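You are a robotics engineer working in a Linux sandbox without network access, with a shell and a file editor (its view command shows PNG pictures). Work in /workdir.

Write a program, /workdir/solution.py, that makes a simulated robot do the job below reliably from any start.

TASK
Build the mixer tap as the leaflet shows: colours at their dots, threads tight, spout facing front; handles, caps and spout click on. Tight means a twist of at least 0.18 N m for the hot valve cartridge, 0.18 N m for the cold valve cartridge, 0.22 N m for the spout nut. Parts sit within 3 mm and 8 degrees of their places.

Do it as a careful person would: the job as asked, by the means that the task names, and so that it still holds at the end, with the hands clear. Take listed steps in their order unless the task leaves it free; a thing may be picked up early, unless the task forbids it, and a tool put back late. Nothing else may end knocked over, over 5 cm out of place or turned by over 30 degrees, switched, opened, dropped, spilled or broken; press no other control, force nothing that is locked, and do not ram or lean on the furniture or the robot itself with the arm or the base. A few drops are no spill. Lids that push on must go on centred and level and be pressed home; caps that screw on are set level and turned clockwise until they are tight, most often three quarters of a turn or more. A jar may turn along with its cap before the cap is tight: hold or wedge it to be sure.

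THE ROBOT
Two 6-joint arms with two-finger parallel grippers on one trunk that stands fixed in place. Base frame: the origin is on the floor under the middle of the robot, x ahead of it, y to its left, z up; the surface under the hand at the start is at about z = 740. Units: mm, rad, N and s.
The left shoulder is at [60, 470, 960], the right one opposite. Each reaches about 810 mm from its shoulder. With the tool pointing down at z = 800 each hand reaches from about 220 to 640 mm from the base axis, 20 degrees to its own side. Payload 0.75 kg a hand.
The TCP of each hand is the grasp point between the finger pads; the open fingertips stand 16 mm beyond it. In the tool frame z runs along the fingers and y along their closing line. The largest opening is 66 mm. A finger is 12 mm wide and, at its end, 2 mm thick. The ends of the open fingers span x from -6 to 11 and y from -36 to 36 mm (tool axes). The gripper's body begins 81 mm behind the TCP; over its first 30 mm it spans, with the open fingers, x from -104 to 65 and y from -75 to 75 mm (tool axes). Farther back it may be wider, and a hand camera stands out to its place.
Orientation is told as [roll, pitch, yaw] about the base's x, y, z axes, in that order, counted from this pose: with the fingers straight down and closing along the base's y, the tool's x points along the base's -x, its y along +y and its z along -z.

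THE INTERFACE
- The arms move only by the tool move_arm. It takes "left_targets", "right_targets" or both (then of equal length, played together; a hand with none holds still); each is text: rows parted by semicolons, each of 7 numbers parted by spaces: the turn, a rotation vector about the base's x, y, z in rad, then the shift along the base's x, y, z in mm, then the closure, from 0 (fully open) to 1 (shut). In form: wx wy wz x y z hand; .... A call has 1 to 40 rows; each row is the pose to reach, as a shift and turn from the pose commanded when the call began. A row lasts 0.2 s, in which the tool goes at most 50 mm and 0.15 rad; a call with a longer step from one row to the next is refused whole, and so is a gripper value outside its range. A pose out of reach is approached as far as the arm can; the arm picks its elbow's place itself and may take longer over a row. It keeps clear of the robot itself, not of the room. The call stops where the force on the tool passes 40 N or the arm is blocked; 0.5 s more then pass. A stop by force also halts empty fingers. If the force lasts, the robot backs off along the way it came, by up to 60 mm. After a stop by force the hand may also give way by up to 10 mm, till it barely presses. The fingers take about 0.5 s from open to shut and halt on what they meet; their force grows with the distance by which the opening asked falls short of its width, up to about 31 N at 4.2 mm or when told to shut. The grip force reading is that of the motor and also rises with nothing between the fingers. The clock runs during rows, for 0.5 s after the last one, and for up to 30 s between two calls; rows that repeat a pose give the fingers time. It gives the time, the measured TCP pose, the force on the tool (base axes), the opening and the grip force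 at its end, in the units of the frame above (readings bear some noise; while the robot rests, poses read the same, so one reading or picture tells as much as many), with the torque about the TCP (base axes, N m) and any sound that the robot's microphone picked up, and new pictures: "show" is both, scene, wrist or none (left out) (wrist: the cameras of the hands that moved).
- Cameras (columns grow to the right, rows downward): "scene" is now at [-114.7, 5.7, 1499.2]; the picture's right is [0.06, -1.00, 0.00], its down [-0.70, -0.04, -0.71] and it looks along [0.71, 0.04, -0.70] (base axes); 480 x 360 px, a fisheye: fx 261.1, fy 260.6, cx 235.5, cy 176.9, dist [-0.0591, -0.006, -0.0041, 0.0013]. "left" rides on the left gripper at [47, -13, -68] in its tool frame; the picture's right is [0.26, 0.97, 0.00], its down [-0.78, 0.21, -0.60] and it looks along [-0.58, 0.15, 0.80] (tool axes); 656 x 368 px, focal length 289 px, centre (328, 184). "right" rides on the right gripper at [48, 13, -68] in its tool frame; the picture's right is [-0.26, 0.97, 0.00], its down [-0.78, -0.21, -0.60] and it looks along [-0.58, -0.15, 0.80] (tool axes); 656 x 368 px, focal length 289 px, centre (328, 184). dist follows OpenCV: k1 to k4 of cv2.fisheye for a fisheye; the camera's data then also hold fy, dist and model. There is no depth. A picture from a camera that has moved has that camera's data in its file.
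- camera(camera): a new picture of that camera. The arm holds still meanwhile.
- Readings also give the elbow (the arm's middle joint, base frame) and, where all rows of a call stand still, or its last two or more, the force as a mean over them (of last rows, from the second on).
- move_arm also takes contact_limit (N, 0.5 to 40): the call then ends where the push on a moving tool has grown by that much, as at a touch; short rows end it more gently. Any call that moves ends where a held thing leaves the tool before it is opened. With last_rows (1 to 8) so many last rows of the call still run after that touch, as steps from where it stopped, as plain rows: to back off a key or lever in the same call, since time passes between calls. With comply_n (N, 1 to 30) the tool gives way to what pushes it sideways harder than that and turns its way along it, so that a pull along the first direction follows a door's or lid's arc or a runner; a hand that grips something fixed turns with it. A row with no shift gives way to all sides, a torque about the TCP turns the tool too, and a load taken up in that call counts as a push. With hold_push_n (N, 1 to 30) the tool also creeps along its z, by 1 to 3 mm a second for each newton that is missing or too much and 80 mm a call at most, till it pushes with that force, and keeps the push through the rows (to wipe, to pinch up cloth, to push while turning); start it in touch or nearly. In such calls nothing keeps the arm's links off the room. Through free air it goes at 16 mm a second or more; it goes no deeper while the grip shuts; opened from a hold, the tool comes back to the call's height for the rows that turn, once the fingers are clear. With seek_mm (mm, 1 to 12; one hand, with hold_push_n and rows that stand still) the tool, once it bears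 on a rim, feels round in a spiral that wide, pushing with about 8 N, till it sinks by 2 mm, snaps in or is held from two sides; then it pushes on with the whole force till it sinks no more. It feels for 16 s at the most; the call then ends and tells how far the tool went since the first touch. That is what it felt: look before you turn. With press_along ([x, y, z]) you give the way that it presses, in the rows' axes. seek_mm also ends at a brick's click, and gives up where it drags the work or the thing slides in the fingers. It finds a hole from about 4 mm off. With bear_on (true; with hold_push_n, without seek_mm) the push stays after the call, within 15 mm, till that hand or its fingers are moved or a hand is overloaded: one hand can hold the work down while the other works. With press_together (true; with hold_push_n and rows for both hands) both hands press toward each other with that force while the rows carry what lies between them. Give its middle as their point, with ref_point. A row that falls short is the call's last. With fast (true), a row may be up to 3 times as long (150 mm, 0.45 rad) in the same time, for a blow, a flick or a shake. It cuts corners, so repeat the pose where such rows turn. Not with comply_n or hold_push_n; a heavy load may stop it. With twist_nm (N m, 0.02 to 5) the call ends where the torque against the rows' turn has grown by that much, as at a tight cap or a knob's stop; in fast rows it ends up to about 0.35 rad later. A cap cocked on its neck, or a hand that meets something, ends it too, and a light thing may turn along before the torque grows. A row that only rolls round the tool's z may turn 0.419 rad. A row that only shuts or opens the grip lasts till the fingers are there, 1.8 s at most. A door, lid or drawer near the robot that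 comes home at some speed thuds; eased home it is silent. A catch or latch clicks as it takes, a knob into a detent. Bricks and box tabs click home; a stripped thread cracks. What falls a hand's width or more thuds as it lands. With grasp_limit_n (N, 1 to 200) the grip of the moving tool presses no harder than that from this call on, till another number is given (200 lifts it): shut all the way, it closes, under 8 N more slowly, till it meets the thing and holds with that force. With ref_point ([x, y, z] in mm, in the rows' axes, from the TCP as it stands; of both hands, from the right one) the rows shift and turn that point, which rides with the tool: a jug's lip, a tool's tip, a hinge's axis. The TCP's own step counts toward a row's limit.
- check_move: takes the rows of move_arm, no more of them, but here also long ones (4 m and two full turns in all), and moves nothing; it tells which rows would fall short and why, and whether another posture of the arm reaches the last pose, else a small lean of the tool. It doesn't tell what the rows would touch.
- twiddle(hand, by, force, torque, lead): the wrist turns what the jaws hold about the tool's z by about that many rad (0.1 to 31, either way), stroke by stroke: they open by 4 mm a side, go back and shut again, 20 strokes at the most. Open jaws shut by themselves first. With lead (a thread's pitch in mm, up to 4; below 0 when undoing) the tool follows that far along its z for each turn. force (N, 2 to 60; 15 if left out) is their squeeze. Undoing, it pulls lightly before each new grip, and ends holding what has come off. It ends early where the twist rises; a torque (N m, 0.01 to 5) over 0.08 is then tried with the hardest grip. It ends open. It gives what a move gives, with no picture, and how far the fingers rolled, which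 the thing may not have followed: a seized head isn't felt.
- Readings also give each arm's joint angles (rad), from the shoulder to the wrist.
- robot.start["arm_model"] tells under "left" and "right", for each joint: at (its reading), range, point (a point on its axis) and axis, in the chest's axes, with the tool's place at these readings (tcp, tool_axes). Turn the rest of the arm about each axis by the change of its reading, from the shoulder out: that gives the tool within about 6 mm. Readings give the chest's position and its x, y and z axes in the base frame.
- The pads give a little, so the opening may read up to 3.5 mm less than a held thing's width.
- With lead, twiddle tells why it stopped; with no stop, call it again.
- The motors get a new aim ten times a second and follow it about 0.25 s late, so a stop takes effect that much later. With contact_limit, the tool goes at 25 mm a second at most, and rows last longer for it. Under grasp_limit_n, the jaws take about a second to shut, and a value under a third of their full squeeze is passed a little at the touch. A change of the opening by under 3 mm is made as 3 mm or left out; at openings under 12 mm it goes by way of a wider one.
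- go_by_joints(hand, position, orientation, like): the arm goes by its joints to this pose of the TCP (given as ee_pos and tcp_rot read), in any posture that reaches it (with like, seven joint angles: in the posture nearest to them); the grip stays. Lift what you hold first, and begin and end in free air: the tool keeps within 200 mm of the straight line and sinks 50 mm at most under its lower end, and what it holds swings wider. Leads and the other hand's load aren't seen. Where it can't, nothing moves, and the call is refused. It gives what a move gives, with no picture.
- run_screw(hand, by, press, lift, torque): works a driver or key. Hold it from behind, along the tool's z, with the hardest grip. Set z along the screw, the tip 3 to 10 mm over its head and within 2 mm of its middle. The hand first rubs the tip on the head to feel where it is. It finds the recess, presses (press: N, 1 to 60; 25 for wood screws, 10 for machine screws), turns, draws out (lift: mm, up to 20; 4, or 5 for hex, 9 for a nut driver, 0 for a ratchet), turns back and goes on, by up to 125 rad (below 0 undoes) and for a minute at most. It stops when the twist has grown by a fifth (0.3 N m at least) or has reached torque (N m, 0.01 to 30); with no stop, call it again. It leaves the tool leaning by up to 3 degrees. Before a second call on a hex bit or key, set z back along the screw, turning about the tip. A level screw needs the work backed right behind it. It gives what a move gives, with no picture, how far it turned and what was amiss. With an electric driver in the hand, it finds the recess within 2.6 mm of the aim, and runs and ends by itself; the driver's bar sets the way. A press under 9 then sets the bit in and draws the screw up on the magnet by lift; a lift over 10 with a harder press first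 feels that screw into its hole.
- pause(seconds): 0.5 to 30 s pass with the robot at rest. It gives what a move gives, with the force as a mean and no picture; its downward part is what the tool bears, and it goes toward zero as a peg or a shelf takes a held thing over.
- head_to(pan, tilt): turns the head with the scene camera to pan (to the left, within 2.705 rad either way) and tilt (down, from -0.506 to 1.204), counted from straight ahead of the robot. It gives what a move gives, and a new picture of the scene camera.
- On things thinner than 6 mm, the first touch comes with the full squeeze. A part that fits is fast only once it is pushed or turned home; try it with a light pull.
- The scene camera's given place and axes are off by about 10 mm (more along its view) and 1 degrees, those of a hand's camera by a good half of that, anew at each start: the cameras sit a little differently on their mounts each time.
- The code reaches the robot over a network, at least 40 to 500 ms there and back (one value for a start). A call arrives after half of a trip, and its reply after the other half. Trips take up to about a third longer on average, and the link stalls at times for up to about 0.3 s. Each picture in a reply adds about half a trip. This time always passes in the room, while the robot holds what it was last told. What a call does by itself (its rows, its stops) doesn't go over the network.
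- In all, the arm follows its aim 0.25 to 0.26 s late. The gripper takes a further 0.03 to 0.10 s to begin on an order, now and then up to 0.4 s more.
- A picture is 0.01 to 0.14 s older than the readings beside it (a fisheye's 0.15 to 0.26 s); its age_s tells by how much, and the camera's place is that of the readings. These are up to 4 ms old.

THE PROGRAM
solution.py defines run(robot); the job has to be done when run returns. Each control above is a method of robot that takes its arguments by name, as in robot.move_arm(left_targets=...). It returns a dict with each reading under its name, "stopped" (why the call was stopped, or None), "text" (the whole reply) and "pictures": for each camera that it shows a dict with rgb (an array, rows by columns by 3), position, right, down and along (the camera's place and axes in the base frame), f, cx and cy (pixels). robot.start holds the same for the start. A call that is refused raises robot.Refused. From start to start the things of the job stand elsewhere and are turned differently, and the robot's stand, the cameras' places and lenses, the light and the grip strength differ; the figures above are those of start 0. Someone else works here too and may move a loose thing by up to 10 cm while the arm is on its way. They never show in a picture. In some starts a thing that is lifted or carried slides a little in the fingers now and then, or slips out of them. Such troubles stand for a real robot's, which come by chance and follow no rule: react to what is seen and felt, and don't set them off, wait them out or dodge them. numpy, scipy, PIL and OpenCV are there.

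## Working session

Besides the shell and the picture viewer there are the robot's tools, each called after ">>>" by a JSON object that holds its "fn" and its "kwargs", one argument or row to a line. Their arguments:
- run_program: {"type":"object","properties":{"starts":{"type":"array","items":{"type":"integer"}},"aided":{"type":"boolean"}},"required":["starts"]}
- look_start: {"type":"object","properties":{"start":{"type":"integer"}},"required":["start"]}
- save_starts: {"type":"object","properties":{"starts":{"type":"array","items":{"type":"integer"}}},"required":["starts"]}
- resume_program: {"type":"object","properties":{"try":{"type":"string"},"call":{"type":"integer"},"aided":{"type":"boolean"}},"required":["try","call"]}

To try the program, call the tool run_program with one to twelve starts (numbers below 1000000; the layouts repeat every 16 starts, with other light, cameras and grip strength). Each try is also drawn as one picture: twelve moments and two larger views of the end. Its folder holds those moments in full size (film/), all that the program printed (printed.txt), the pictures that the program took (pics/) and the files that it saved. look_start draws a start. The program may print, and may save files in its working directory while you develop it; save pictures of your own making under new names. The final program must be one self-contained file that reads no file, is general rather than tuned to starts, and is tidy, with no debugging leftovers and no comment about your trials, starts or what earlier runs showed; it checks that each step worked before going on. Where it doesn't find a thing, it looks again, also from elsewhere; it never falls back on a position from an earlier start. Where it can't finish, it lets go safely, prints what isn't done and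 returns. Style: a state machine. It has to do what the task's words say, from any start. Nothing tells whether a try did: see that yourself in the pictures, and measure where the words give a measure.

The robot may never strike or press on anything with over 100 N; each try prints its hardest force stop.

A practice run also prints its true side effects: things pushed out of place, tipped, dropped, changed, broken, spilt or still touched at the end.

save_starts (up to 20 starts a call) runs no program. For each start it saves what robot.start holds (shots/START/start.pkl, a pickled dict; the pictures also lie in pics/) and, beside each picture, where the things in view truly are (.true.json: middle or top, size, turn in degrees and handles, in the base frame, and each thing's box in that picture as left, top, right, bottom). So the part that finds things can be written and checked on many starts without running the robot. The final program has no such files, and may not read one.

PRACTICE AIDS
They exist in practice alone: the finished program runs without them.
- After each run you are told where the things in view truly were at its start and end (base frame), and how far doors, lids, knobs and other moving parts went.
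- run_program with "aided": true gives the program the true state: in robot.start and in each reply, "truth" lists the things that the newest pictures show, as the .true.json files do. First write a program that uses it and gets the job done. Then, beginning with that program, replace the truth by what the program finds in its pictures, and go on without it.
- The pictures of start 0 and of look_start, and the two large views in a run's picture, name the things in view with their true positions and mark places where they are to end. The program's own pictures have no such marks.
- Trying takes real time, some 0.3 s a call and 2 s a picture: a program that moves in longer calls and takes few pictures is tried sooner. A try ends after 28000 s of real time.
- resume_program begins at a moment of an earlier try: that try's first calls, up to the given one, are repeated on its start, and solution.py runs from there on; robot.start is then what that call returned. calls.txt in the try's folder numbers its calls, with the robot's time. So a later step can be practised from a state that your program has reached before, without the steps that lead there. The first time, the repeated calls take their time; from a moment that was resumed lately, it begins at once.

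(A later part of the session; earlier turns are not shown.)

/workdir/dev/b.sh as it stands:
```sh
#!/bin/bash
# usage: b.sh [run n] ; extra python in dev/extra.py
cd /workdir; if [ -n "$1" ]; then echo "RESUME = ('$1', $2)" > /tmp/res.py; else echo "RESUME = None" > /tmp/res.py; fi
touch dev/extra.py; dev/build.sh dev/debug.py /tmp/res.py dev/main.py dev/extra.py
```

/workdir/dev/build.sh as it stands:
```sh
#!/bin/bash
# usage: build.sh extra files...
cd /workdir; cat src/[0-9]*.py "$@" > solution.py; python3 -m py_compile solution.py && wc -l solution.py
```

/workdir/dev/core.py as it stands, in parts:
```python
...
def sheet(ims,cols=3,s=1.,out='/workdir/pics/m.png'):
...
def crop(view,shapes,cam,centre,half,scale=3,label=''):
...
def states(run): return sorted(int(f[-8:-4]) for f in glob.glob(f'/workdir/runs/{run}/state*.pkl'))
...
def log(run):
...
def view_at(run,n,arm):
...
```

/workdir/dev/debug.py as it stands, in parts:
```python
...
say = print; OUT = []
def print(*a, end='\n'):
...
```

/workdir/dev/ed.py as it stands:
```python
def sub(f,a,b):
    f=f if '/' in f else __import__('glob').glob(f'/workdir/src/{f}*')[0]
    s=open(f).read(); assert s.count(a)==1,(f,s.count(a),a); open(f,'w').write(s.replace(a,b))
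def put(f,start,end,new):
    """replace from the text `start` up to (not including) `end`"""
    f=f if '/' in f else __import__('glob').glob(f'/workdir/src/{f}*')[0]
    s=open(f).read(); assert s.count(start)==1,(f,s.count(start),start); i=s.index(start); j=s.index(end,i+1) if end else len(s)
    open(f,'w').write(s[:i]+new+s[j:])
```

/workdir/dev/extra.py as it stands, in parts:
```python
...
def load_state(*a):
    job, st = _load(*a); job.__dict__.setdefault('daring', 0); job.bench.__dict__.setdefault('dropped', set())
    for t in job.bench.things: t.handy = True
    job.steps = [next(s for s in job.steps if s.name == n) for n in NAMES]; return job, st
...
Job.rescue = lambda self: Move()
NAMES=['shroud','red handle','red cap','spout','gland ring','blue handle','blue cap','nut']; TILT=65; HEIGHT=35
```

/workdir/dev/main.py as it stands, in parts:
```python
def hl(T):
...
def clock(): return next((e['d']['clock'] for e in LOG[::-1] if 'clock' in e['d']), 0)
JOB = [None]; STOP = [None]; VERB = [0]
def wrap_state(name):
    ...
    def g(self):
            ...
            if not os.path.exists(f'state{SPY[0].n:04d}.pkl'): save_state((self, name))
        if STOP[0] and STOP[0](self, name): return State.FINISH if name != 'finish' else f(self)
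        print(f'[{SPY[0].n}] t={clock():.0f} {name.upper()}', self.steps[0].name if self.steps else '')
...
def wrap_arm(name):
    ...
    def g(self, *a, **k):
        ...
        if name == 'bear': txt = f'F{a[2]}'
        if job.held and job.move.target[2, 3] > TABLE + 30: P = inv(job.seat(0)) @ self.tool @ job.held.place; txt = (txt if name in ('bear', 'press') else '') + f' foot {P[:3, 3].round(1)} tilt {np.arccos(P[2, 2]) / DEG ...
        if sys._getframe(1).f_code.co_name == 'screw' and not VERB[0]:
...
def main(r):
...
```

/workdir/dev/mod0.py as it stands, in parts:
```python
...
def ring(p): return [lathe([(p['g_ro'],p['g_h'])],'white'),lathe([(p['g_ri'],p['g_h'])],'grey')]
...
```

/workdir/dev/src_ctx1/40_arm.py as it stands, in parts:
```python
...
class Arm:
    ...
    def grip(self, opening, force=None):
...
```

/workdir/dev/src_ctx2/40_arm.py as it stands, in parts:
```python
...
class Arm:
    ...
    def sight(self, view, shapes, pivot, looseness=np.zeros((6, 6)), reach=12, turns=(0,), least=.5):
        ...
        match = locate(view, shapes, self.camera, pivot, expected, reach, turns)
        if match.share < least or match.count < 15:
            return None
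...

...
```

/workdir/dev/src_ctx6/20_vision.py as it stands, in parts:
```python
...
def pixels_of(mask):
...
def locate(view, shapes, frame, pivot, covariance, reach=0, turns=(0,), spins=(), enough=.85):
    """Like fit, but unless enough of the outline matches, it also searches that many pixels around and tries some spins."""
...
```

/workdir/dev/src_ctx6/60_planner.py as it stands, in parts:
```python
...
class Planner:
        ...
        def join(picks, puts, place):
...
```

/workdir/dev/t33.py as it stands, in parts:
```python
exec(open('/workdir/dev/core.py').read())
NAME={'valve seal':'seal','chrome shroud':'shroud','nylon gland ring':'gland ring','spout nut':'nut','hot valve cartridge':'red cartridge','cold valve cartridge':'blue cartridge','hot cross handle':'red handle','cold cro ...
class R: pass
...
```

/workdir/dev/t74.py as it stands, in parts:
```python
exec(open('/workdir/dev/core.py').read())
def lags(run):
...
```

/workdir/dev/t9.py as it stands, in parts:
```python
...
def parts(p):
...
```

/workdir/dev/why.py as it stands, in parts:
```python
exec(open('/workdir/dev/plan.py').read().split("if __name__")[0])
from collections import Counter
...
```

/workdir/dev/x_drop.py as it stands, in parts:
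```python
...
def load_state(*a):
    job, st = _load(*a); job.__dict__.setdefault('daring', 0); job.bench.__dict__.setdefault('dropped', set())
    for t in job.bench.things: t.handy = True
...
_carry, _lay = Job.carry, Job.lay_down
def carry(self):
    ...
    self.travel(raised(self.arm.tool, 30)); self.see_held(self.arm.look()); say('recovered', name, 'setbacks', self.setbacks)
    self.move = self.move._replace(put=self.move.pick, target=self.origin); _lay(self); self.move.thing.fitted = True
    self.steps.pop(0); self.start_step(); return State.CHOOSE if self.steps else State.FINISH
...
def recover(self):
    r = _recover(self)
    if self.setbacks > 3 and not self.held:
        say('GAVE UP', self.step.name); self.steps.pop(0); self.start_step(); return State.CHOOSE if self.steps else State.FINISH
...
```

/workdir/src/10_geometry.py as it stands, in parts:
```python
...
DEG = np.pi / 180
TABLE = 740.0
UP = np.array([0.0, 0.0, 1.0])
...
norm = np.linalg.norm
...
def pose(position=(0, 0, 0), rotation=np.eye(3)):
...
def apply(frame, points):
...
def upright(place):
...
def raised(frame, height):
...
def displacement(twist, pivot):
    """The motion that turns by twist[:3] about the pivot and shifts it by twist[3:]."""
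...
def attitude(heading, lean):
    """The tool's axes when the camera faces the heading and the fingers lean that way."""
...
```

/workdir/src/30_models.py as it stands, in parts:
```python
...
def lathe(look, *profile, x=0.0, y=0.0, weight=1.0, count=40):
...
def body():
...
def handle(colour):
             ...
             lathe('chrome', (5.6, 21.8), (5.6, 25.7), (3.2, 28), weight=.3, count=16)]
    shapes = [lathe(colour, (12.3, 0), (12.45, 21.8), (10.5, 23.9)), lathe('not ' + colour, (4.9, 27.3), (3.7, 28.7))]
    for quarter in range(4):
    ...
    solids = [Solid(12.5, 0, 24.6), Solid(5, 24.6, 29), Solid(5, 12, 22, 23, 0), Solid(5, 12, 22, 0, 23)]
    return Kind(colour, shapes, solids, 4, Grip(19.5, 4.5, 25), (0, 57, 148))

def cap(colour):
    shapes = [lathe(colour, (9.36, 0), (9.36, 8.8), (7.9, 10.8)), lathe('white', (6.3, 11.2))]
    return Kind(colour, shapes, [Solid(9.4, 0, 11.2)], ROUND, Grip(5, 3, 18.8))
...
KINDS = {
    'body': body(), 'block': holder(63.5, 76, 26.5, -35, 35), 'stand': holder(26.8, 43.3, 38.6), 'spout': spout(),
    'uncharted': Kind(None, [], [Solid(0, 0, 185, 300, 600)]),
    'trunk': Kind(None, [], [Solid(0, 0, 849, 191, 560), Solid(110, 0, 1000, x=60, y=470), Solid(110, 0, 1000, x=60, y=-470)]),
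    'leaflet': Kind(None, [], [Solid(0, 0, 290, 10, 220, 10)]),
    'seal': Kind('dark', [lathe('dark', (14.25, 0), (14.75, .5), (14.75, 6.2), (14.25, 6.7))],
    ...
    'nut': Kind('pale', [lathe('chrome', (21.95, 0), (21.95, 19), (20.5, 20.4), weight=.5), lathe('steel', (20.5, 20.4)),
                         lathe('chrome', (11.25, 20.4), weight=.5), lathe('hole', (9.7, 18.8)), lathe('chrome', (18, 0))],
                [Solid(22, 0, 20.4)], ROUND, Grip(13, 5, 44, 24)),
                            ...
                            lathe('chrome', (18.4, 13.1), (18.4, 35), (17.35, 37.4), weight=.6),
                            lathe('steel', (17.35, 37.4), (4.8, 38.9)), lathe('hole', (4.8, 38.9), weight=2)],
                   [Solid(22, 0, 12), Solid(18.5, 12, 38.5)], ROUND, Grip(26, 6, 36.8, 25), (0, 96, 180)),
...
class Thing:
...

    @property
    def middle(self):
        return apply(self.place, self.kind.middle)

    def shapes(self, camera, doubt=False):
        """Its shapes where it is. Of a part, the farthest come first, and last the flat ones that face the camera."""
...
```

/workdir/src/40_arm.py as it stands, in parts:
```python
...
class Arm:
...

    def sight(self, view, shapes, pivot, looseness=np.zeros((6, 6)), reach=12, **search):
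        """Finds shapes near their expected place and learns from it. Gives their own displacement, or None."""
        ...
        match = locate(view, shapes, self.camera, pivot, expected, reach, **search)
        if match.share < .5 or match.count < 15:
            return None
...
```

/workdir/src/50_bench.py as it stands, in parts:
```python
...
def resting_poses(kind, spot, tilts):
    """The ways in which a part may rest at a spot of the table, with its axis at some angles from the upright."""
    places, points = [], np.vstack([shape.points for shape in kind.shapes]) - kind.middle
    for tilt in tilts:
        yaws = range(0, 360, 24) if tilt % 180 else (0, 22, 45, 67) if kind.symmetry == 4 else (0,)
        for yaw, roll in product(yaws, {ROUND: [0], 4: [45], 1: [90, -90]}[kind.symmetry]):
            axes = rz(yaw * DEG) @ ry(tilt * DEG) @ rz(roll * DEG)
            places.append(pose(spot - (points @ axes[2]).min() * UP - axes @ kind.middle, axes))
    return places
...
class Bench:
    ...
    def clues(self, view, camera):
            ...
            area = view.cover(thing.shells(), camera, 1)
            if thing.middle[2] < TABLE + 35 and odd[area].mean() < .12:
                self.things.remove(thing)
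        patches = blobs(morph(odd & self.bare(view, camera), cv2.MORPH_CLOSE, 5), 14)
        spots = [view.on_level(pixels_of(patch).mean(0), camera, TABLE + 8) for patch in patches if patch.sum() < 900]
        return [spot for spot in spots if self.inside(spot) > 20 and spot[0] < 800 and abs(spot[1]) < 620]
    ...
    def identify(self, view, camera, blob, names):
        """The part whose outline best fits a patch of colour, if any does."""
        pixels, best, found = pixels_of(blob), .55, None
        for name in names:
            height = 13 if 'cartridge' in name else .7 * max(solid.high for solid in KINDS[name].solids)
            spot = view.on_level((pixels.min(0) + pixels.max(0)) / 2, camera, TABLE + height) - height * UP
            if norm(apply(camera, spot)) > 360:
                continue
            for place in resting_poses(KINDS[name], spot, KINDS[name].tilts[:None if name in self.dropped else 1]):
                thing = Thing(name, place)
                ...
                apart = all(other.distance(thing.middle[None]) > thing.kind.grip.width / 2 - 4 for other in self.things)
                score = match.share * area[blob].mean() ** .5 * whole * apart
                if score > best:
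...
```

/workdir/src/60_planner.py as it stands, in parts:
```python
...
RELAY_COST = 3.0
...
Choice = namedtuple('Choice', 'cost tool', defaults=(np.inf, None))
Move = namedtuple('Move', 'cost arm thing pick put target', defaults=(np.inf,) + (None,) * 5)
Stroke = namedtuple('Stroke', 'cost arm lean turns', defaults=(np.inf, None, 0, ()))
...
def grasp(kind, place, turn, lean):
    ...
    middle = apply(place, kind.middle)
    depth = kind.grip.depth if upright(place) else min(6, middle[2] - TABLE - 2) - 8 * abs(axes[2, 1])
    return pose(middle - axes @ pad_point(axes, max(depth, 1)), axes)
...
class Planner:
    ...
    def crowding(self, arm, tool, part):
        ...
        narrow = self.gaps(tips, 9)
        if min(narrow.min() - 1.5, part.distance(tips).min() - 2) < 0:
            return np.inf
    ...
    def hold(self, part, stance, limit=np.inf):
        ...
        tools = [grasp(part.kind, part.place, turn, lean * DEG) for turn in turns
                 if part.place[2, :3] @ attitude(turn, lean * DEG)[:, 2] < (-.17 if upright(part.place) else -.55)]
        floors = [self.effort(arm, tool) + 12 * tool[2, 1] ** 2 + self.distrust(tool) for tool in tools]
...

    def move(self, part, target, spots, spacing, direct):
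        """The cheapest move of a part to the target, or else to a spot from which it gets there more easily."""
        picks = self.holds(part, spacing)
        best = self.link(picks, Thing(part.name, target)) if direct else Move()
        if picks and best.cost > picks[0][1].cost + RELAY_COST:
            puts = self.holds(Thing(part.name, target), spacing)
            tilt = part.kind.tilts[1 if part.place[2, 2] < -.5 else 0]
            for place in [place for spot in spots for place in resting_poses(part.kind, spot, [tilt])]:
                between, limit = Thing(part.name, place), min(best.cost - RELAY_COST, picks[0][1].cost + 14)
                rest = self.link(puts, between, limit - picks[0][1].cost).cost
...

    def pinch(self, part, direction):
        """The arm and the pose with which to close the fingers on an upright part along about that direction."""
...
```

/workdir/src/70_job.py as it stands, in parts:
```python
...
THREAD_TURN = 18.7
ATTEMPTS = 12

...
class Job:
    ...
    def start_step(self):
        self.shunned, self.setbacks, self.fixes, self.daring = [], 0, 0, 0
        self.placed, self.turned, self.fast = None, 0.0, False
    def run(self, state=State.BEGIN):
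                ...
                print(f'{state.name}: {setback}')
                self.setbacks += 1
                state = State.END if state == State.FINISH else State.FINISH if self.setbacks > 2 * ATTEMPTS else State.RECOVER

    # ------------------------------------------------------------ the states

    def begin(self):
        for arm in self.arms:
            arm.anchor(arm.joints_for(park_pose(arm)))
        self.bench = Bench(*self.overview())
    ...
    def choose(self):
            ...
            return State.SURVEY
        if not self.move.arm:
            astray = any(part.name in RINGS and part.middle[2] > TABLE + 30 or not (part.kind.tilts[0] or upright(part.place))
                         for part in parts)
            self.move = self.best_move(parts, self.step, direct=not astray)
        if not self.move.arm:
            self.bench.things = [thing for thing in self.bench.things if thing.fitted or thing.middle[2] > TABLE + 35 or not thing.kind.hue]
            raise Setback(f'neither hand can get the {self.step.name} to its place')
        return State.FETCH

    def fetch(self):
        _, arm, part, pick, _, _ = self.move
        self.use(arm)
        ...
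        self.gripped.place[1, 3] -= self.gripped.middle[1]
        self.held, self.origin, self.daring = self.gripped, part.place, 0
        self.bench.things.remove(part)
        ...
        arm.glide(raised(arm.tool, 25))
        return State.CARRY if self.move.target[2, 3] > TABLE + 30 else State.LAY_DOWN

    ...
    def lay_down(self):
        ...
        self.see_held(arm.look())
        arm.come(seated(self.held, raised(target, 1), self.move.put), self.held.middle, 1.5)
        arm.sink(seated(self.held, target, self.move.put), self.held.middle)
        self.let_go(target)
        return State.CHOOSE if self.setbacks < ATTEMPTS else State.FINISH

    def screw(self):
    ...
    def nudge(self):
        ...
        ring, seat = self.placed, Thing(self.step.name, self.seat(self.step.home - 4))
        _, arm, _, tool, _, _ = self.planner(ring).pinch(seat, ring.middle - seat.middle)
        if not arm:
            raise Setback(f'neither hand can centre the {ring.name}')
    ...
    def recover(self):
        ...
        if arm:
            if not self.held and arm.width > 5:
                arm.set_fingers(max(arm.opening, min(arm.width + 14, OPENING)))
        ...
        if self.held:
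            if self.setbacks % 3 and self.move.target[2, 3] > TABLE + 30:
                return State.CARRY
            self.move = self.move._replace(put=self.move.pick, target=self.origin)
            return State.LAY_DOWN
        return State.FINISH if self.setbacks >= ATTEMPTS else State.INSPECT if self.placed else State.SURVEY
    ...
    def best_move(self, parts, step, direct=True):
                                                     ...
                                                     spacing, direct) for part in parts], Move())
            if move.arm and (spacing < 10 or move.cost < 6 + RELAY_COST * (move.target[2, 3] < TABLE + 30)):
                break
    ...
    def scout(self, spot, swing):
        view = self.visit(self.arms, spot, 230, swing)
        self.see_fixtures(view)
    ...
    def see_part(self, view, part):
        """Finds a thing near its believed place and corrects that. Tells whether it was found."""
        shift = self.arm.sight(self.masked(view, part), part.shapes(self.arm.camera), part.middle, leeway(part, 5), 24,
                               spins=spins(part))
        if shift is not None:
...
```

```bash
cd /workdir; cat >> dev/core.py <<'EOF'
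def replay(run,n):
    s=max(k for k in states(run) if k<n); job,st=load_state(run,s); job.__dict__.setdefault('daring',0); job.bench.__dict__.setdefault('dropped',set())
    side=log(run)[n]['kw']['camera']; job.arm=[a for a in job.arms if a.side==side][0]; view=view_at(run,n,job.arm); job.see_body(view); return job,view
def true_parts(run,n,word): return [t for t in log(run)[n]['d']['truth'] if word in t['name']]
def true_offset(run,n,job):
    b=[t for k in log(run) if k<=n for t in log(run)[k]['d'].get('truth',[]) if 'body' in t['name']][-1]; return job.bench.body.place[:3,3]*[1,1,0]-np.array(b['centre'])*[1,1,0]
EOF
cat > /tmp/t1.py <<'EOF'
exec(open('/workdir/dev/core.py').read())
run='048_start23'; ims=[]
for n,name,word in (64,'shroud','shroud'),(707,'red cap','hot index'),(824,'spout','swan'),(1036,'blue handle','cold cross'),(1220,'blue cap','cold index'),(1420,'nut','nut'):
    job,view=replay(run,n); cam=job.arm.camera; T=true_parts(run,n,word)[0]; c=np.array(T['centre'])+[7,-4,0]; K=KINDS[name]; res=[]
    for tilt in K.tilts:
        best=None
        for place in resting_poses(K,np.r_[c[:2],TABLE],[tilt]):
            th=Thing(name,place)
            if name=='spout': th.place=place=pose((c-apply(place,[-40,0,81]))*[1,1,0])@place
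            m=locate(view,th.shapes(cam),cam,th.middle,leeway(th,6),14); th.place=displacement(m.twist,th.middle)@place
            if best is None or m.share>best[0].share: best=(m,th)
        m,th=best; ims.append(cv2.resize(crop(view,th.shapes(cam),cam,th.middle,120 if name=='spout' else 50,3,f'{name} {T["tilt"]}: {tilt} {m.share:.2f} {m.count:.0f}'),(300,300)))
sheet(ims,6)
EOF
python3 /tmp/t1.py
```

```text
(no output)
```

View /workdir/pics/m.png

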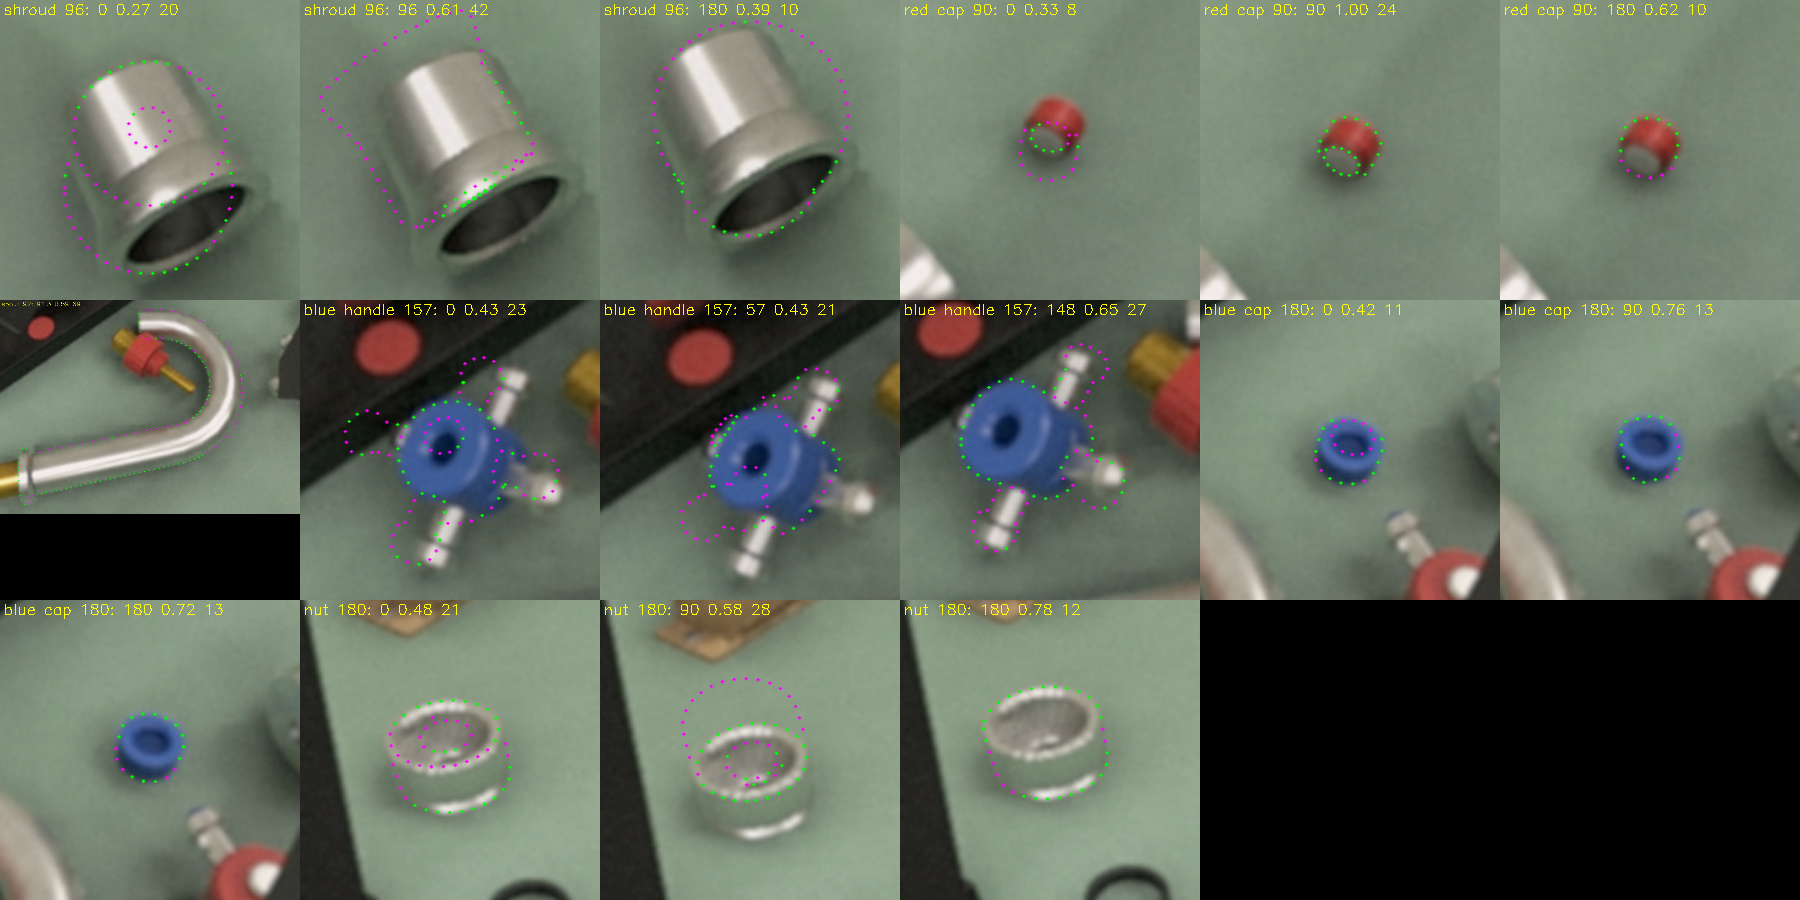

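```bash
cd /workdir; python3 - <<'EOF'
exec(open('/workdir/dev/ed.py').read())
sub('30',"lathe('chrome', (18, 0))],","lathe('grey', (18, 0))],")
sub('30',"lathe('hole', (4.8, 38.9), weight=2)],","lathe('hole', (4.8, 38.9), weight=2),\n                            lathe('hole', (17.3, 0))],")
sub('30',"lathe('white', (6.3, 11.2))]","lathe('white', (6.3, 11.2)), lathe('dark', (5, 0))]")
sub('30',"lathe('not ' + colour, (4.9, 27.3), (3.7, 28.7))]","lathe('dark', (4.1, 0)),\n              lathe('not ' + colour, (4.9, 27.3), (3.7, 28.7))]")
sub('30','(0, 57, 148)','(0, 57, 157)')
put('50','    places, points = [], np.vstack','    for tilt in tilts','''    places, points = [], np.vstack([shape.points for shape in kind.shapes])
    centre = (points.min(0) + points.max(0)) / 2
''')
sub('50',"pose(spot - (points @ axes[2]).min() * UP - axes @ kind.middle, axes)","pose(spot - (axes @ centre) * [1, 1, 0] - (points @ axes[2]).min() * UP, axes)")
EOF
cat > /tmp/t2.py <<'EOF'
exec(open('/workdir/dev/core.py').read())
run='048_start23'
for n,name in (707,'red cap'),(1036,'blue handle'),(1220,'blue cap'):
    s=min(k for k in states(run) if k>=n); job,st=load_state(run,s)
    part=job.bench.named(name)[0]; 
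    if name!='red cap': part.place=resting_poses(part.kind,np.array([330,-20.,TABLE]),part.kind.tilts[-1:])[0]; job.bench.things=[t for t in job.bench.things if t is part or not t.kind.grip]
    P=job.planner(part); t=time.time()
    picks=P.holds(part,10); puts=P.holds(Thing(name,job.seat(job.step.rest)),10)
    f=lambda H:[(s[0].side[0],s[1],round(c.cost,1)) for s,c in H]
    print(name,part.middle,round(np.arccos(part.place[2,2])/DEG),'picks',f(picks),'\n puts',f(puts))
    for tilt in part.kind.tilts[:2]:
        for sp in job.bench.free_spots(part)[:2]: print('  ',tilt,sp,sorted({(s[1]) for pl in resting_poses(part.kind,sp,[tilt])[::3] for s,c in P.holds(Thing(name,pl),10)}))
EOF
python3 /tmp/t2.py 2>&1 | sed 's/np.float64//g' | cut -c1-420
```

```text
red cap [ 280.42 -155.84  749.31] 91 picks [('r', 90, (0.5)), ('r', 80, (0.6)), ('r', -90, (0.6)), ('r', 100, (0.7)), ('r', -100, (0.8)), ('r', -80, (0.9)), ('r', 110, (1.2)), ('r', -110, (1.3)), ('r', 70, (1.4)), ('r', 120, (1.8)), ('r', -120, (1.8)), ('r', -130, (2.1)), ('r', 130, (2.2)), ('r', -70, (4.0)), ('l', 70, (4.0)), ('r', 60, (5.2)), ('r', 140, (5.7)), ('l', -70, (6.1)), ('l', 60, (6.1))] 
 puts [('l', 0, (0.0)), ('l', 10, (0.0)), ('l', -10, (0.1)), ('l', 20, (0.3)), ('l', -20, (0.5)), ('l', 30, (0.8)), ('l', -30, (0.9)), ('r', 40, (1.3)), ('l', 40, (1.4)), ('l', -40, (1.4)), ('r', -40, (1.5)), ('r', 50, (1.7)), ('r', -50, (1.8)), ('l', -50, (1.9)), ('l', 50, (2.0)), ('l', -60, (2.2)), ('r', -60, (2.2)), ('r', 60, (2.2)), ('l', -70, (2.3)), ('l', 60, (2.4)), ('r', -70, (2.4)), ('l', -80, (2.5)), ('r', 
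   0 [ 280. -160.  740.] [-40, -30, -20, -10, 0, 10, 20, 30, 40]
   0 [340.  20. 740.] [-40, -30, -20, -10, 0, 10, 20, 30, 40]
   90 [ 280. -160.  740.] [-130, -120, -110, -100, -90, -80, -70, -60, -50, -40, 50, 60, 70, 80, 90, 100, 110, 120, 130]
   90 [340.  20. 740.] [-130, -120, -110, -100, -90, -80, -70, -60, -50, 50, 60, 70, 80, 90, 100, 110, 120, 130]
blue handle [332.01 -20.   749.91] 157 picks [('r', -170, (1.2)), ('l', -170, (1.8)), ('r', -180, (2.5)), ('l', -180, (3.5))] 
 puts [('l', 20, (0.3)), ('l', 30, (0.5)), ('l', -20, (0.5)), ('r', 30, (0.9)), ('r', 10, (1.6)), ('r', 20, (1.7)), ('r', -10, (1.8)), ('r', 0, (2.0)), ('r', -20, (2.1)), ('l', -10, (2.4))]
   0 [280.   0. 740.] [-20, -10, 0, 10, 20, 30]
   0 [280.  80. 740.] [-20, -10, 0, 10, 20, 30]
   57 [280.   0. 740.] []
   57 [280.  80. 740.] []
blue cap [330.  -20.  746.2] 180 picks [('r', -180, (0.0)), ('l', -180, (0.0)), ('l', -170, (0.0)), ('r', -170, (0.1)), ('r', 170, (0.1)), ('l', 170, (0.2)), ('l', -160, (0.4)), ('r', -160, (0.5)), ('r', 160, (0.5)), ('l', 160, (0.5)), ('r', -150, (1.0)), ('r', 150, (1.0)), ('l', -150, (1.1)), ('l', 150, (1.2)), ('r', 140, (1.6)), ('r', -140, (1.9)), ('l', 140, (2.4)), ('l', -140, (2.4))] 
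 puts [('r', 10, (0.2)), ('r', 20, (0.2)), ('l', 20, (0.4)), ('r', -10, (0.4)), ('r', -20, (0.5)), ('l', 30, (0.5)), ('l', -20, (0.5)), ('r', 30, (0.6)), ('l', -30, (0.7)), ('r', -30, (0.8)), ('l', 40, (1.1)), ('r', 40, (1.2)), ('r', -40, (1.2)), ('l', -40, (1.2)), ('r', -50, (1.7)), ('l', 50, (1.7)), ('l', -50, (1.8)), ('r', 50, (1.8)), ('r', -60, (2.1)), ('l', -60, (2.2)), ('r', 0, (2.2)), ('l', 60, (2.3)), ('r', 6
   0 [280.   0. 740.] [-40, -30, -20, -10, 0, 10, 20, 30, 40]
   0 [280.  80. 740.] [-40, -30, -20, -10, 0, 10, 20, 30, 40]
   90 [280.   0. 740.] [-130, -120, -110, -100, -90, -80, -70, -60, -50, -40, 50, 60, 70, 80, 90, 100, 110, 120, 130, 140]
   90 [280.  80. 740.] [-130, -120, -110, -100, -90, -80, -70, -60, -50, -40, 50, 60, 70, 80, 90, 100, 110, 120, 130, 140]
```

```bash
cd /workdir; cat > /tmp/t3.py <<'EOF'
exec(open('/workdir/dev/core.py').read())
K=KINDS['red handle']
for tilt in 0,57,157:
    part=Thing('red handle',resting_poses(K,np.array([330,-20.,TABLE]),[tilt])[0]); print('tilt',tilt,part.middle[2]-TABLE)
    for depth in 3,4.5,6:
        row=[]
        for lean in range(-180,180,10):
            best=None
            for turn in 45,135,225,315:
                axes=part.place[:3,:3]@attitude(turn*DEG,lean*DEG)
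                if axes[2,2]>-.68 or abs(axes[2,1])>.1: continue
                tool=pose(part.middle-axes@pad_point(axes,depth),axes); best=max(best or -99,part.distance(apply(tool,fingers(35))).min())
            if best is not None: row.append(f'{lean}:{best:.1f}')
        print('  ',depth,' '.join(row))
EOF
python3 /tmp/t3.py
```

```text
tilt 0 19.5
   3 -40:1.4 -30:1.9 -20:2.3 -10:2.8 0:3.3 10:3.4 20:3.0 30:2.2 40:2.1
   4.5 -40:1.2 -30:1.4 -20:2.2 -10:2.4 0:2.8 10:2.9 20:2.6 30:2.4 40:1.6
   6 -40:0.2 -30:0.9 -20:1.7 -10:2.7 0:2.7 10:2.9 20:2.6 30:1.5 40:1.5
tilt 57 21.43418104299633
   3 -100:-1.8 -90:-1.0 -80:-1.3 -70:-2.3 -60:-2.3 -50:-1.8 -40:-0.7 -30:-0.2 -20:-0.6 -10:0.7 10:0.1 20:-0.0 30:0.3 40:0.2 50:-0.5 60:-2.2 70:-2.3 80:-2.1 90:-1.4 100:-0.9
   4.5 -100:-1.8 -90:-1.9 -80:-0.5 -70:-2.0 -60:-2.1 -50:-2.3 -40:-0.9 -30:0.6 -20:0.4 -10:0.1 10:0.4 20:0.8 30:1.0 40:-0.1 50:-1.4 60:-1.7 70:-1.8 80:-1.6 90:-0.7 100:-1.5
   6 -100:-1.2 -90:-1.7 -80:-0.2 -70:-1.6 -60:-1.4 -50:-1.9 -40:-0.8 -30:-0.4 -20:1.2 -10:0.8 10:0.6 20:0.9 30:0.3 40:0.0 50:-1.3 60:-1.8 70:-1.8 80:-1.7 90:-0.3 100:-1.7
tilt 157 9.914349827172828
   3 -180:2.0 -170:1.7 -160:1.3 -150:0.2 -140:-1.6 -130:-1.9 -120:-1.8 -110:-1.5 110:-0.8 120:-2.1 130:-2.3 140:-2.2 150:-0.9 160:0.8 170:1.6
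   4.5 -180:2.6 -170:2.1 -160:1.6 -150:-0.9 -140:-1.6 -130:-2.0 -120:-1.5 -110:-1.8 110:-0.3 120:-1.7 130:-2.3 140:-2.2 150:-1.9 160:0.8 170:2.1
   6 -180:2.1 -170:2.4 -160:1.5 -150:-0.4 -140:-1.5 -130:-1.7 -120:-1.7 -110:-0.8 110:-0.2 120:-1.1 130:-1.8 140:-1.7 150:-1.3 160:0.8 170:2.0
```

```bash
cd /workdir; python3 - <<'EOF'
exec(open('/workdir/dev/ed.py').read())
sub('60',"part.distance(tips).min() - 2) < 0","part.distance(tips).min() + self.daring - 2) < 0")
sub('60',"< (-.17 if upright(part.place) else -.55)]","< (-.55 if part.on_table else -.17)]")
sub('60','''            tilt = part.kind.tilts[1 if part.place[2, 2] < -.5 else 0]
            for place in [place for spot in spots for place in resting_poses(part.kind, spot, [tilt])]:
''','''            for place in [place for spot in spots for place in resting_poses(part.kind, spot, part.kind.tilts[:1])]:
''')
sub('60','''    def pinch(self''','''    def righting(self, part, spots, spacing):
        """A move that turns a fallen part as far back as the hand can, to let it settle by itself."""
        picks, side = self.holds(part, spacing), part.kind.tilts[1]
        ends = [(0, 0), (25, 0), *([(side, 0), (side + 15, 0)] if part.place[2, 2] < -.5 else []), (25, 40), (85, 45)]
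        for tilt, height in ends:
            places = [raised(place, height) for spot in spots[:2] for place in resting_poses(part.kind, spot, [tilt])]
            move = cheapest([self.link(picks, Thing(part.name, place), 14) for place in places], Move())
            if move.arm:
                return move._replace(cost=move.cost + RELAY_COST + (tilt + height) / 10, thing=part)
        return Move()

    def pinch(self''')
sub('60','''    def move(self, part, target, spots, spacing, direct):
        """The cheapest move of a part to the target, or else to a spot from which it gets there more easily."""
        picks = self.holds(part, spacing)
''','''    def move(self, part, target, spots, spacing, direct):
        """The cheapest move of a part to the target, or else to a spot from which it gets there more easily."""
        if not part.kind.tilts[0] and not upright(part.place):
            return self.righting(part, spots, spacing)
        picks = self.holds(part, spacing)
''')
sub('60','''        best = self.link(picks, Thing(part.name, target)) if direct else Move()
''','''        best = self.link(picks, Thing(part.name, target))._replace(fits=True) if direct else Move()
''')
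sub('60',"Move = namedtuple('Move', 'cost arm thing pick put target', defaults=(np.inf,) + (None,) * 5)","Move = namedtuple('Move', 'cost arm thing pick put target fits', defaults=(np.inf,) + (None,) * 6)")
sub('30','''    def shapes(self, camera''','''    @property
    def on_table(self):
        return self.middle[2] < TABLE + 35

    def shapes(self, camera''')
sub('50',"if thing.middle[2] < TABLE + 35 and odd","if thing.on_table and odd")
sub('50',"patch.sum() < 900","patch.sum() < 1400")
sub('50','''        pixels, best, found = pixels_of(blob), .55, None
        for name in names:
''','''        pixels, best, found = pixels_of(blob), .55, None
        for name in names:
            fallen = name in self.dropped and name in self.missing()
''')
sub('50',"KINDS[name].tilts[:None if name in self.dropped else 1]","KINDS[name].tilts[:None if fallen else 1]")
sub('50',"height = 13 if 'cartridge' in name else .7 * max","height = 13 if KINDS[name].tilts[0] else .7 * max")
sub('50',"score = match.share * area[blob].mean() ** .5 * whole * apart","score = match.share * area[blob].mean() ** .5 * whole * apart * (1.3 if name == 'spout' else 1)")
sub('40',"looseness=np.zeros((6, 6)), reach=12, **search):","looseness=np.zeros((6, 6)), reach=12, least=.5, **search):")
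sub('40',"if match.share < .5 or match.count < 15:","if match.share < least or match.count < 15:")
sub('70','''leeway(part, 5), 24,
                               spins=spins(part))''','''leeway(part, 5), 24,
                               .4 if part.name in self.bench.dropped else .5, spins=spins(part))''')
sub('70',"view = self.visit(self.arms, spot, 230, swing)","view = self.visit(self.arms, spot, 190 if self.bench.dropped else 230, swing)")
put('70','''        if not self.move.arm:
            astray''','        return State.FETCH','''        if not self.move.arm:
            self.move = self.best_move(parts, self.step, direct=parts[0].on_table or parts[0].name not in RINGS)
        if not self.move.arm:
            for thing in self.bench.loose():
                if thing.on_table and any(norm(thing.middle - part.middle) < 100 for part in parts):
                    self.bench.things.remove(thing)
            raise Setback(f'neither hand can get the {self.step.name} to its place')
''')
sub('70',"_, arm, part, pick, _, _ = self.move","arm, part, pick = self.move.arm, self.move.thing, self.move.pick")
sub('70',"return State.CARRY if self.move.target[2, 3] > TABLE + 30 else State.LAY_DOWN","return State.CARRY if self.move.fits else State.LAY_DOWN")
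sub('70',"self.held, self.origin, self.daring = self.gripped, part.place, 0","self.held, self.origin, self.daring, self.misses = self.gripped, part.place, 0, 0")
sub('70',"self.shunned, self.setbacks, self.fixes, self.daring = [], 0, 0, 0","self.shunned, self.setbacks, self.fixes, self.misses, self.daring = [], 0, 0, 0, 0")
sub('70','''        return State.CHOOSE if self.setbacks < ATTEMPTS else State.FINISH
''','''        self.setbacks += 1
        if self.setbacks >= ATTEMPTS:
            return State.FINISH
        if self.move.thing.name in self.bench.dropped and self.move.thing.on_table or not upright(target) and target[2, 3] > TABLE + 35:
            self.bench.things.remove(self.move.thing)
            return State.SURVEY
        return State.CHOOSE
''')
sub('70',"        _, arm, _, tool, _, _ = self.planner(ring).pinch(seat, ring.middle - seat.middle)\n","        _, arm, _, tool, *_ = self.planner(ring).pinch(seat, ring.middle - seat.middle)\n")
sub('70','''            if self.setbacks % 3 and self.move.target[2, 3] > TABLE + 30:
                return State.CARRY
            self.move = self.move._replace(put=self.move.pick, target=self.origin)
''','''            self.misses += 1
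            if self.move.fits and self.misses < 4:
                return State.CARRY
            self.move = self.move._replace(put=self.move.pick, target=self.origin, fits=False)
''')
sub('70',"move.cost < 6 + RELAY_COST * (move.target[2, 3] < TABLE + 30)):","move.cost < 6 + RELAY_COST * (not move.fits)):")
sub('70',"ATTEMPTS = 12","ATTEMPTS = 15")
sub('70','''        if self.move.thing.name in self.bench.dropped and self.move.thing.on_table or not upright(target) and target[2, 3] > TABLE + 35:
''','''        if self.move.thing.name in self.bench.dropped:
''')
sub('/workdir/dev/main.py',"        if STOP[0] and STOP[0](self, name)","        if name != 'finish' and time.time() - T0 > CAP[0]: say('REAL TIME CAP'); return State.END\n        if STOP[0] and STOP[0](self, name)")
sub('/workdir/dev/main.py',"JOB = [None];","T0 = time.time(); CAP = [2400]; JOB = [None];")
sub('/workdir/dev/main.py',"if job.held and job.move.target[2, 3] > TABLE + 30:","if job.held and job.move.fits:")
sub('/workdir/dev/x_drop.py',"job.__dict__.setdefault('daring', 0);","job.__dict__.setdefault('daring', 0); job.__dict__.setdefault('misses', 0);")
sub('/workdir/dev/x_drop.py',"self.setbacks > 3 and","self.setbacks > 6 and")
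sub('/workdir/dev/x_drop.py',"self.move = self.move._replace(put=self.move.pick, target=self.origin); _lay(self)","self.move = self.move._replace(put=self.move.pick, target=self.origin); self.bench.dropped.clear(); _lay(self)")
sub('/workdir/dev/plan.py',"relay=m.target[2,3]<770;","relay=not m.fits;")
EOF
cat > /tmp/t2.py <<'EOF'
exec(open('/workdir/dev/core.py').read())
job,st=load_state('048_start23',46)
for name in 'red cap','blue handle','shroud','nut','seal':
    part=job.bench.named(name)[0]; old=part.place
    for tilt in part.kind.tilts[1:]:
        part.place=resting_poses(part.kind,np.array([330,-20.,TABLE]),[tilt])[0]; t=time.time()
        m=job.best_move([part],job.steps[0]); print(name,tilt,job.daring,round(m.cost,1),*((hl(m.pick),hl(m.put),round(np.arccos(m.target[2,2])/DEG),round(Thing(name,m.target).middle[2]-TABLE)) if m.arm else ()),round(time.time()-t),'s',flush=True)
    part.place=old
EOF
python3 /tmp/t2.py
```

```text
red cap 90 0 8.6 h0 l-20 h120 l45 25 8 2 s
red cap 180 0 19.3 h-80 l-44 h120 l46 90 9 6 s
blue handle 57 2 5.2 h-0 l-17 h180 l40 0 20 1 s
blue handle 157 4 18.2 h0 l-29 h96 l56 72 22 2 s
shroud 96 0 8.3 h0 l-16 h96 l55 25 33 2 s
shroud 180 0 16.4 h100 l40 h-60 l-44 96 19 9 s
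nut 90 0 8.2 h0 l-20 h105 l45 25 21 3 s
nut 180 0 16.3 h-80 l-40 h96 l50 90 22 7 s
seal 90 0 8.5 h0 l-20 h120 l45 25 9 3 s
```

```bash
cd /workdir; sed -i "s/    for t in job.bench.things: t.handy = True/    job.bench.named('shroud')[0].fitted = True/" dev/x_drop.py; (cat dev/x_drop.py; echo "NAMES=['shroud','red cap','spout','blue handle','blue cap']; TILT=65; HEIGHT=35; CAP[0]=1300") > dev/extra.py;  dev/b.sh 044_start23 46
```

```text
1981 solution.py
```

>>> {"fn": "resume_program", "kwargs": {
  "try": "044_start23",
  "call": 46,
  "aided": true
}}

```text
start 23: the program ran to its end; ended at 1302 s after 486 calls; force stops 0; side effects: hk index hot on the floor; picture: runs/049_start23/film.png
truly, at the start (base frame, mm): chrome shroud middle [549.0, 184.0, 759.0], turned 38.0 degrees; valve seal middle [351.0, -116.0, 743.0], turned 22.0 degrees; chrome shroud middle [511.0, -94.0, 759.0], turned 134.0 degrees; nylon gland ring middle [572.0, 37.0, 743.0], turned -131.0 degrees; spout nut middle [587.0, -136.0, 750.0], turned 96.0 degrees; swan neck spout middle [489.0, -260.0, 835.0], turned -90.0 degrees; hot valve cartridge middle [319.0, 97.0, 753.0], turned 3.0 degrees; cold valve cartridge middle [298.0, 259.0, 753.0], turned -8.0 degrees; hot cross handle middle [282.0, 388.0, 755.0], turned 84.0 degrees; cold cross handle middle [425.0, -155.0, 755.0], turned 180.0 degrees; cold index cap middle [393.0, -232.0, 746.0], turned -34.0 degrees
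truly, at the end (base frame, mm): chrome shroud middle [549.0, 184.0, 759.0], turned 38.0 degrees; valve seal middle [351.0, -116.0, 743.0], turned 22.0 degrees; chrome shroud middle [314.0, -18.0, 759.0], turned 64.0 degrees; nylon gland ring middle [572.0, 37.0, 743.0], turned -131.0 degrees; spout nut middle [587.0, -136.0, 750.0], turned 96.0 degrees; swan neck spout middle [268.0, -186.0, 752.0], turned 20.0 degrees; hot valve cartridge middle [319.0, 97.0, 753.0], turned 3.0 degrees; cold valve cartridge middle [298.0, 259.0, 753.0], turned -8.0 degrees; hot cross handle middle [282.0, 388.0, 755.0], turned 84.0 degrees; cold cross handle middle [249.0, 71.0, 755.0], turned 62.0 degrees; cold index cap middle [257.0, -76.0, 746.0], turned 161.0 degrees
  laid [('chrome shroud', [549.0, 184.0, 759.0], 0, 38.0), ('chrome shroud', [316.0, 7.0, 759.0], 0, -176.0)]
dropped [('chrome shroud', [549.0, 184.0, 759.0], 0, 38.0), ('chrome shroud', [310.0, 65.0, 759.0], 180, 31.0)]
  laid [('chrome shroud', [549.0, 184.0, 759.0], 0, 38.0), ('chrome shroud', [260.0, -70.0, 760.0], 96, -129.0)]
  laid [('chrome shroud', [549.0, 184.0, 759.0], 0, 38.0), ('chrome shroud', [313.0, -18.0, 759.0], 0, 64.0)]
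recovered shroud setbacks 4
dropped [('hot index cap', [284.0, -60.0, 746.0], 180, 78.0)]
  laid [('hot index cap', [273.0, -92.0, 749.0], 90, -151.0)]
  laid [('hot index cap', [276.0, -89.0, 750.0], 90, -151.0)]
  laid [('hot index cap', [275.0, -93.0, 746.0], 180, 161.0), ('cold index cap', [393.0, -232.0, 746.0], 0, -34.0)]
GAVE UP red cap
dropped [('spout nut', [587.0, -136.0, 750.0], 0, 96.0), ('swan neck spout', [267.0, -187.0, 752.0], 92, 20.0)]
recovered spout setbacks 1
dropped [('hot cross handle', [282.0, 388.0, 755.0], 0, 84.0), ('cold cross handle', [248.0, 72.0, 755.0], 0, 62.0)]
recovered blue handle setbacks 1
dropped []
  laid [('cold index cap', [256.0, -75.0, 746.0], 0, 161.0)]
recovered blue cap setbacks 2
left [] clock 1302
real 763 cpu 114 calls 532
```

```bash
cd /workdir; awk '/test drop/{c++} c==2' runs/049_start23/out.txt | grep -a -v "see_body\|found \[\]\|RECOVER\|Not done\|SURVEY\|CHOOSE\|\] t=.*FETCH" | sed 's/  */ /g' | cut -c1-120 | head -60; awk '/test drop/{c++} c<2' runs/049_start23/out.txt | grep -a "^[A-Z_]*: \|plan" | cut -c1-120
```

```text
CARRY: test drop
 [174] found [('red cap', [291.0, -66.0, 746.0])] 1.5
 plan right 19.4 at [291. -66. 746.] pick h-70 l-44 put h120 l46 to [ 283. -105. 749.] cpu 6.9
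 [176] fit see_part 0.63 33 r[ 0. 0. -0.] t[0.9 0.3 0. ]
 [179] come miss [-0.1 0. -0.1] a0.4
 [180] close w 18.1
[181] t=423 LAY_DOWN red cap
 [183] fit see_held 0.88 49 r[0.2 1.5 0.2] t[ 0.3 0.2 -0.8]
 [186] come miss [-0.2 0.6 0.1] a0.5
 [188] sink miss [-0.3 0.4 0.6] a0.5
 [197] found [('red cap', [280.0, -98.0, 749.0])] 1.5
 plan right 10.7 at [280. -98. 749.] pick h122 l46 put h-70 l-44 to [ 280. -100. 740.] cpu 2.1
 [199] fit see_part 0.23 18 r[ 0. -0. -0.8] t[0.9 1.2 0.1]
 [199] fit see_part 0.63 42 r[-0.7 -0.5 -4.4] t[ 0.9 -1.8 -0.1]
 [204] come miss [-0. -0.6 -2. ] a0.9
 [205] close w 17.8
[206] t=477 LAY_DOWN red cap
 [208] fit see_held 0.74 43 r[-0.1 8.5 -0.1] t[-2. -0.3 0.4]
LAY_DOWN: the right hand did not get to its place
[213] t=490 LAY_DOWN red cap
 [215] fit see_held 0.81 46 r[-0.2 0.4 -0.2] t[-0.8 0. -3.1]
 [218] come miss [ 0.5 -0.1 1. ] a0.6
 [220] sink miss [1.3 1.4 1.9] a0.4
 [229] found [('red cap', [284.0, -94.0, 749.0])] 1.5
 plan right 7.4 at [284. -94. 749.] pick h121 l31 put h60 l-35 to [281. -98. 744.] cpu 2.9
 [231] fit see_part 0.65 40 r[ 1.3 0.7 -1.7] t[ 0.6 -1.8 -0.4]
 [237] come miss [-0.4 -0.6 -0.5] a0.6
 [238] close w 17.8
[239] t=544 LAY_DOWN red cap
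 [241] fit see_held 0.72 41 r[0.2 3.8 0.4] t[ 0.7 -0. -1.1]
 [244] come miss [-0.4 -0.6 -0.8] a0.3
 [244] sink miss [-0.4 -0.6 0.2] a0.3
 [253] found [('red cap', [283.0, -99.0, 749.0])] 1.5
 plan right 12.6 at [283. -99. 749.] pick h38 l24 put h60 l-39 to [281. -98. 744.] cpu 5.2
 [255] fit see_part 0.44 24 r[ 1.3 -1.7 3.2] t[-2. -2.9 -0.1]
 [263] come miss [2. 1.1 2.1] a0.8
FETCH: the right fingers did not close well on the part
 [266] ~~ heard: thud, thud
 [266] ~~ stopped in row 30 (right hand): the held thing left the tool; the commanded pose is now the measured one
 plan right 2.9 at [ 541. -261. 847.] pick h-89 l-40 put h-89 l-40 to [446. 47. 784.] cpu 0.5
 [270] fit see_part 0.95 59 r[-0. 0.1 1.3] t[ 0.4 3.5 -0.1]
 [270] fit see_part 0.90 142 r[0.3 1.1 0.1] t[-2.4 0.8 -1.8]
 [270] fit see_part 0.88 142 r[-0.2 0.2 -0. ] t[-0. -0.2 -0.2]
 [273] come miss [ 0.1 -0.3 -3.5] a0.2
 [274] close w 18.9
 [275] bear F-3 foot [ 90.5 -304.7 18.2] tilt 1.3
 [276] bear F-3 foot [ 91.2 -304.3 27.7] tilt 1.1
 [277] bear F-3 foot [ 92.6 -302.9 40. ] tilt 1.3
 [278] bear F-3 foot [ 91.4 -303.1 52.8] tilt 1.4
    plan right 3.2 at [518. -96. 766.] pick h10 l10 put h60 l10 to [320.   0. 740.] cpu 1.4
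    plan left 0.0 at [320.   0. 766.] pick h-60 l0 put h-49 l0 to [444. 123. 782.] cpu 0.7
CARRY: test drop
    plan right 16.4 at [315.  61. 753.] pick h100 l40 put h-60 l-44 to [290. -77. 762.] cpu 10.6
    plan right 9.6 at [263. -70. 759.] pick h117 l-13 put h96 l55 to [321.  -8. 749.] cpu 7.7
    plan left 0.0 at [320. -22. 766.] pick h-70 l0 put h-29 l0 to [444. 123. 782.] cpu 0.8
    plan left 0.4 at [260.  29. 745.] pick h-170 l10 put h-39 l10 to [444. 123. 852.] cpu 1.1
```

```bash
cd /workdir; python3 - <<'EOF'
exec(open('/workdir/dev/core.py').read())
L=log('049_start23'); say([(n,L[n]['d']['right_width']) for n in (263,264,265,266)])
exec(open('/workdir/dev/ed.py').read())
sub('70',"if not self.held and arm.width > 5:","if not self.held and arm.width > 1:")
sub('60',"min(6, middle[2] - TABLE - 2)","min(6, 1.5 * kind.grip.depth, middle[2] - TABLE - 2)")
put('70',"        arm.come(seated(self.held, raised(target, 1)","        self.let_go(target)",'''        tool = seated(self.held, target, self.move.put)
        tool = raised(tool, max(0, TABLE + 1 - apply(tool, fingers(arm.width))[:, 2].min()))
        arm.come(raised(tool, 1), self.held.middle, 1.5)
        arm.sink(tool, self.held.middle)
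''')
EOF
: > dev/extra.py; dev/b.sh; cp -r src dev/src_ctx7
```

```text
[(263, 28.1), (264, 5.0), (265, 3.4), (266, 0.0)]
1947 solution.py
```

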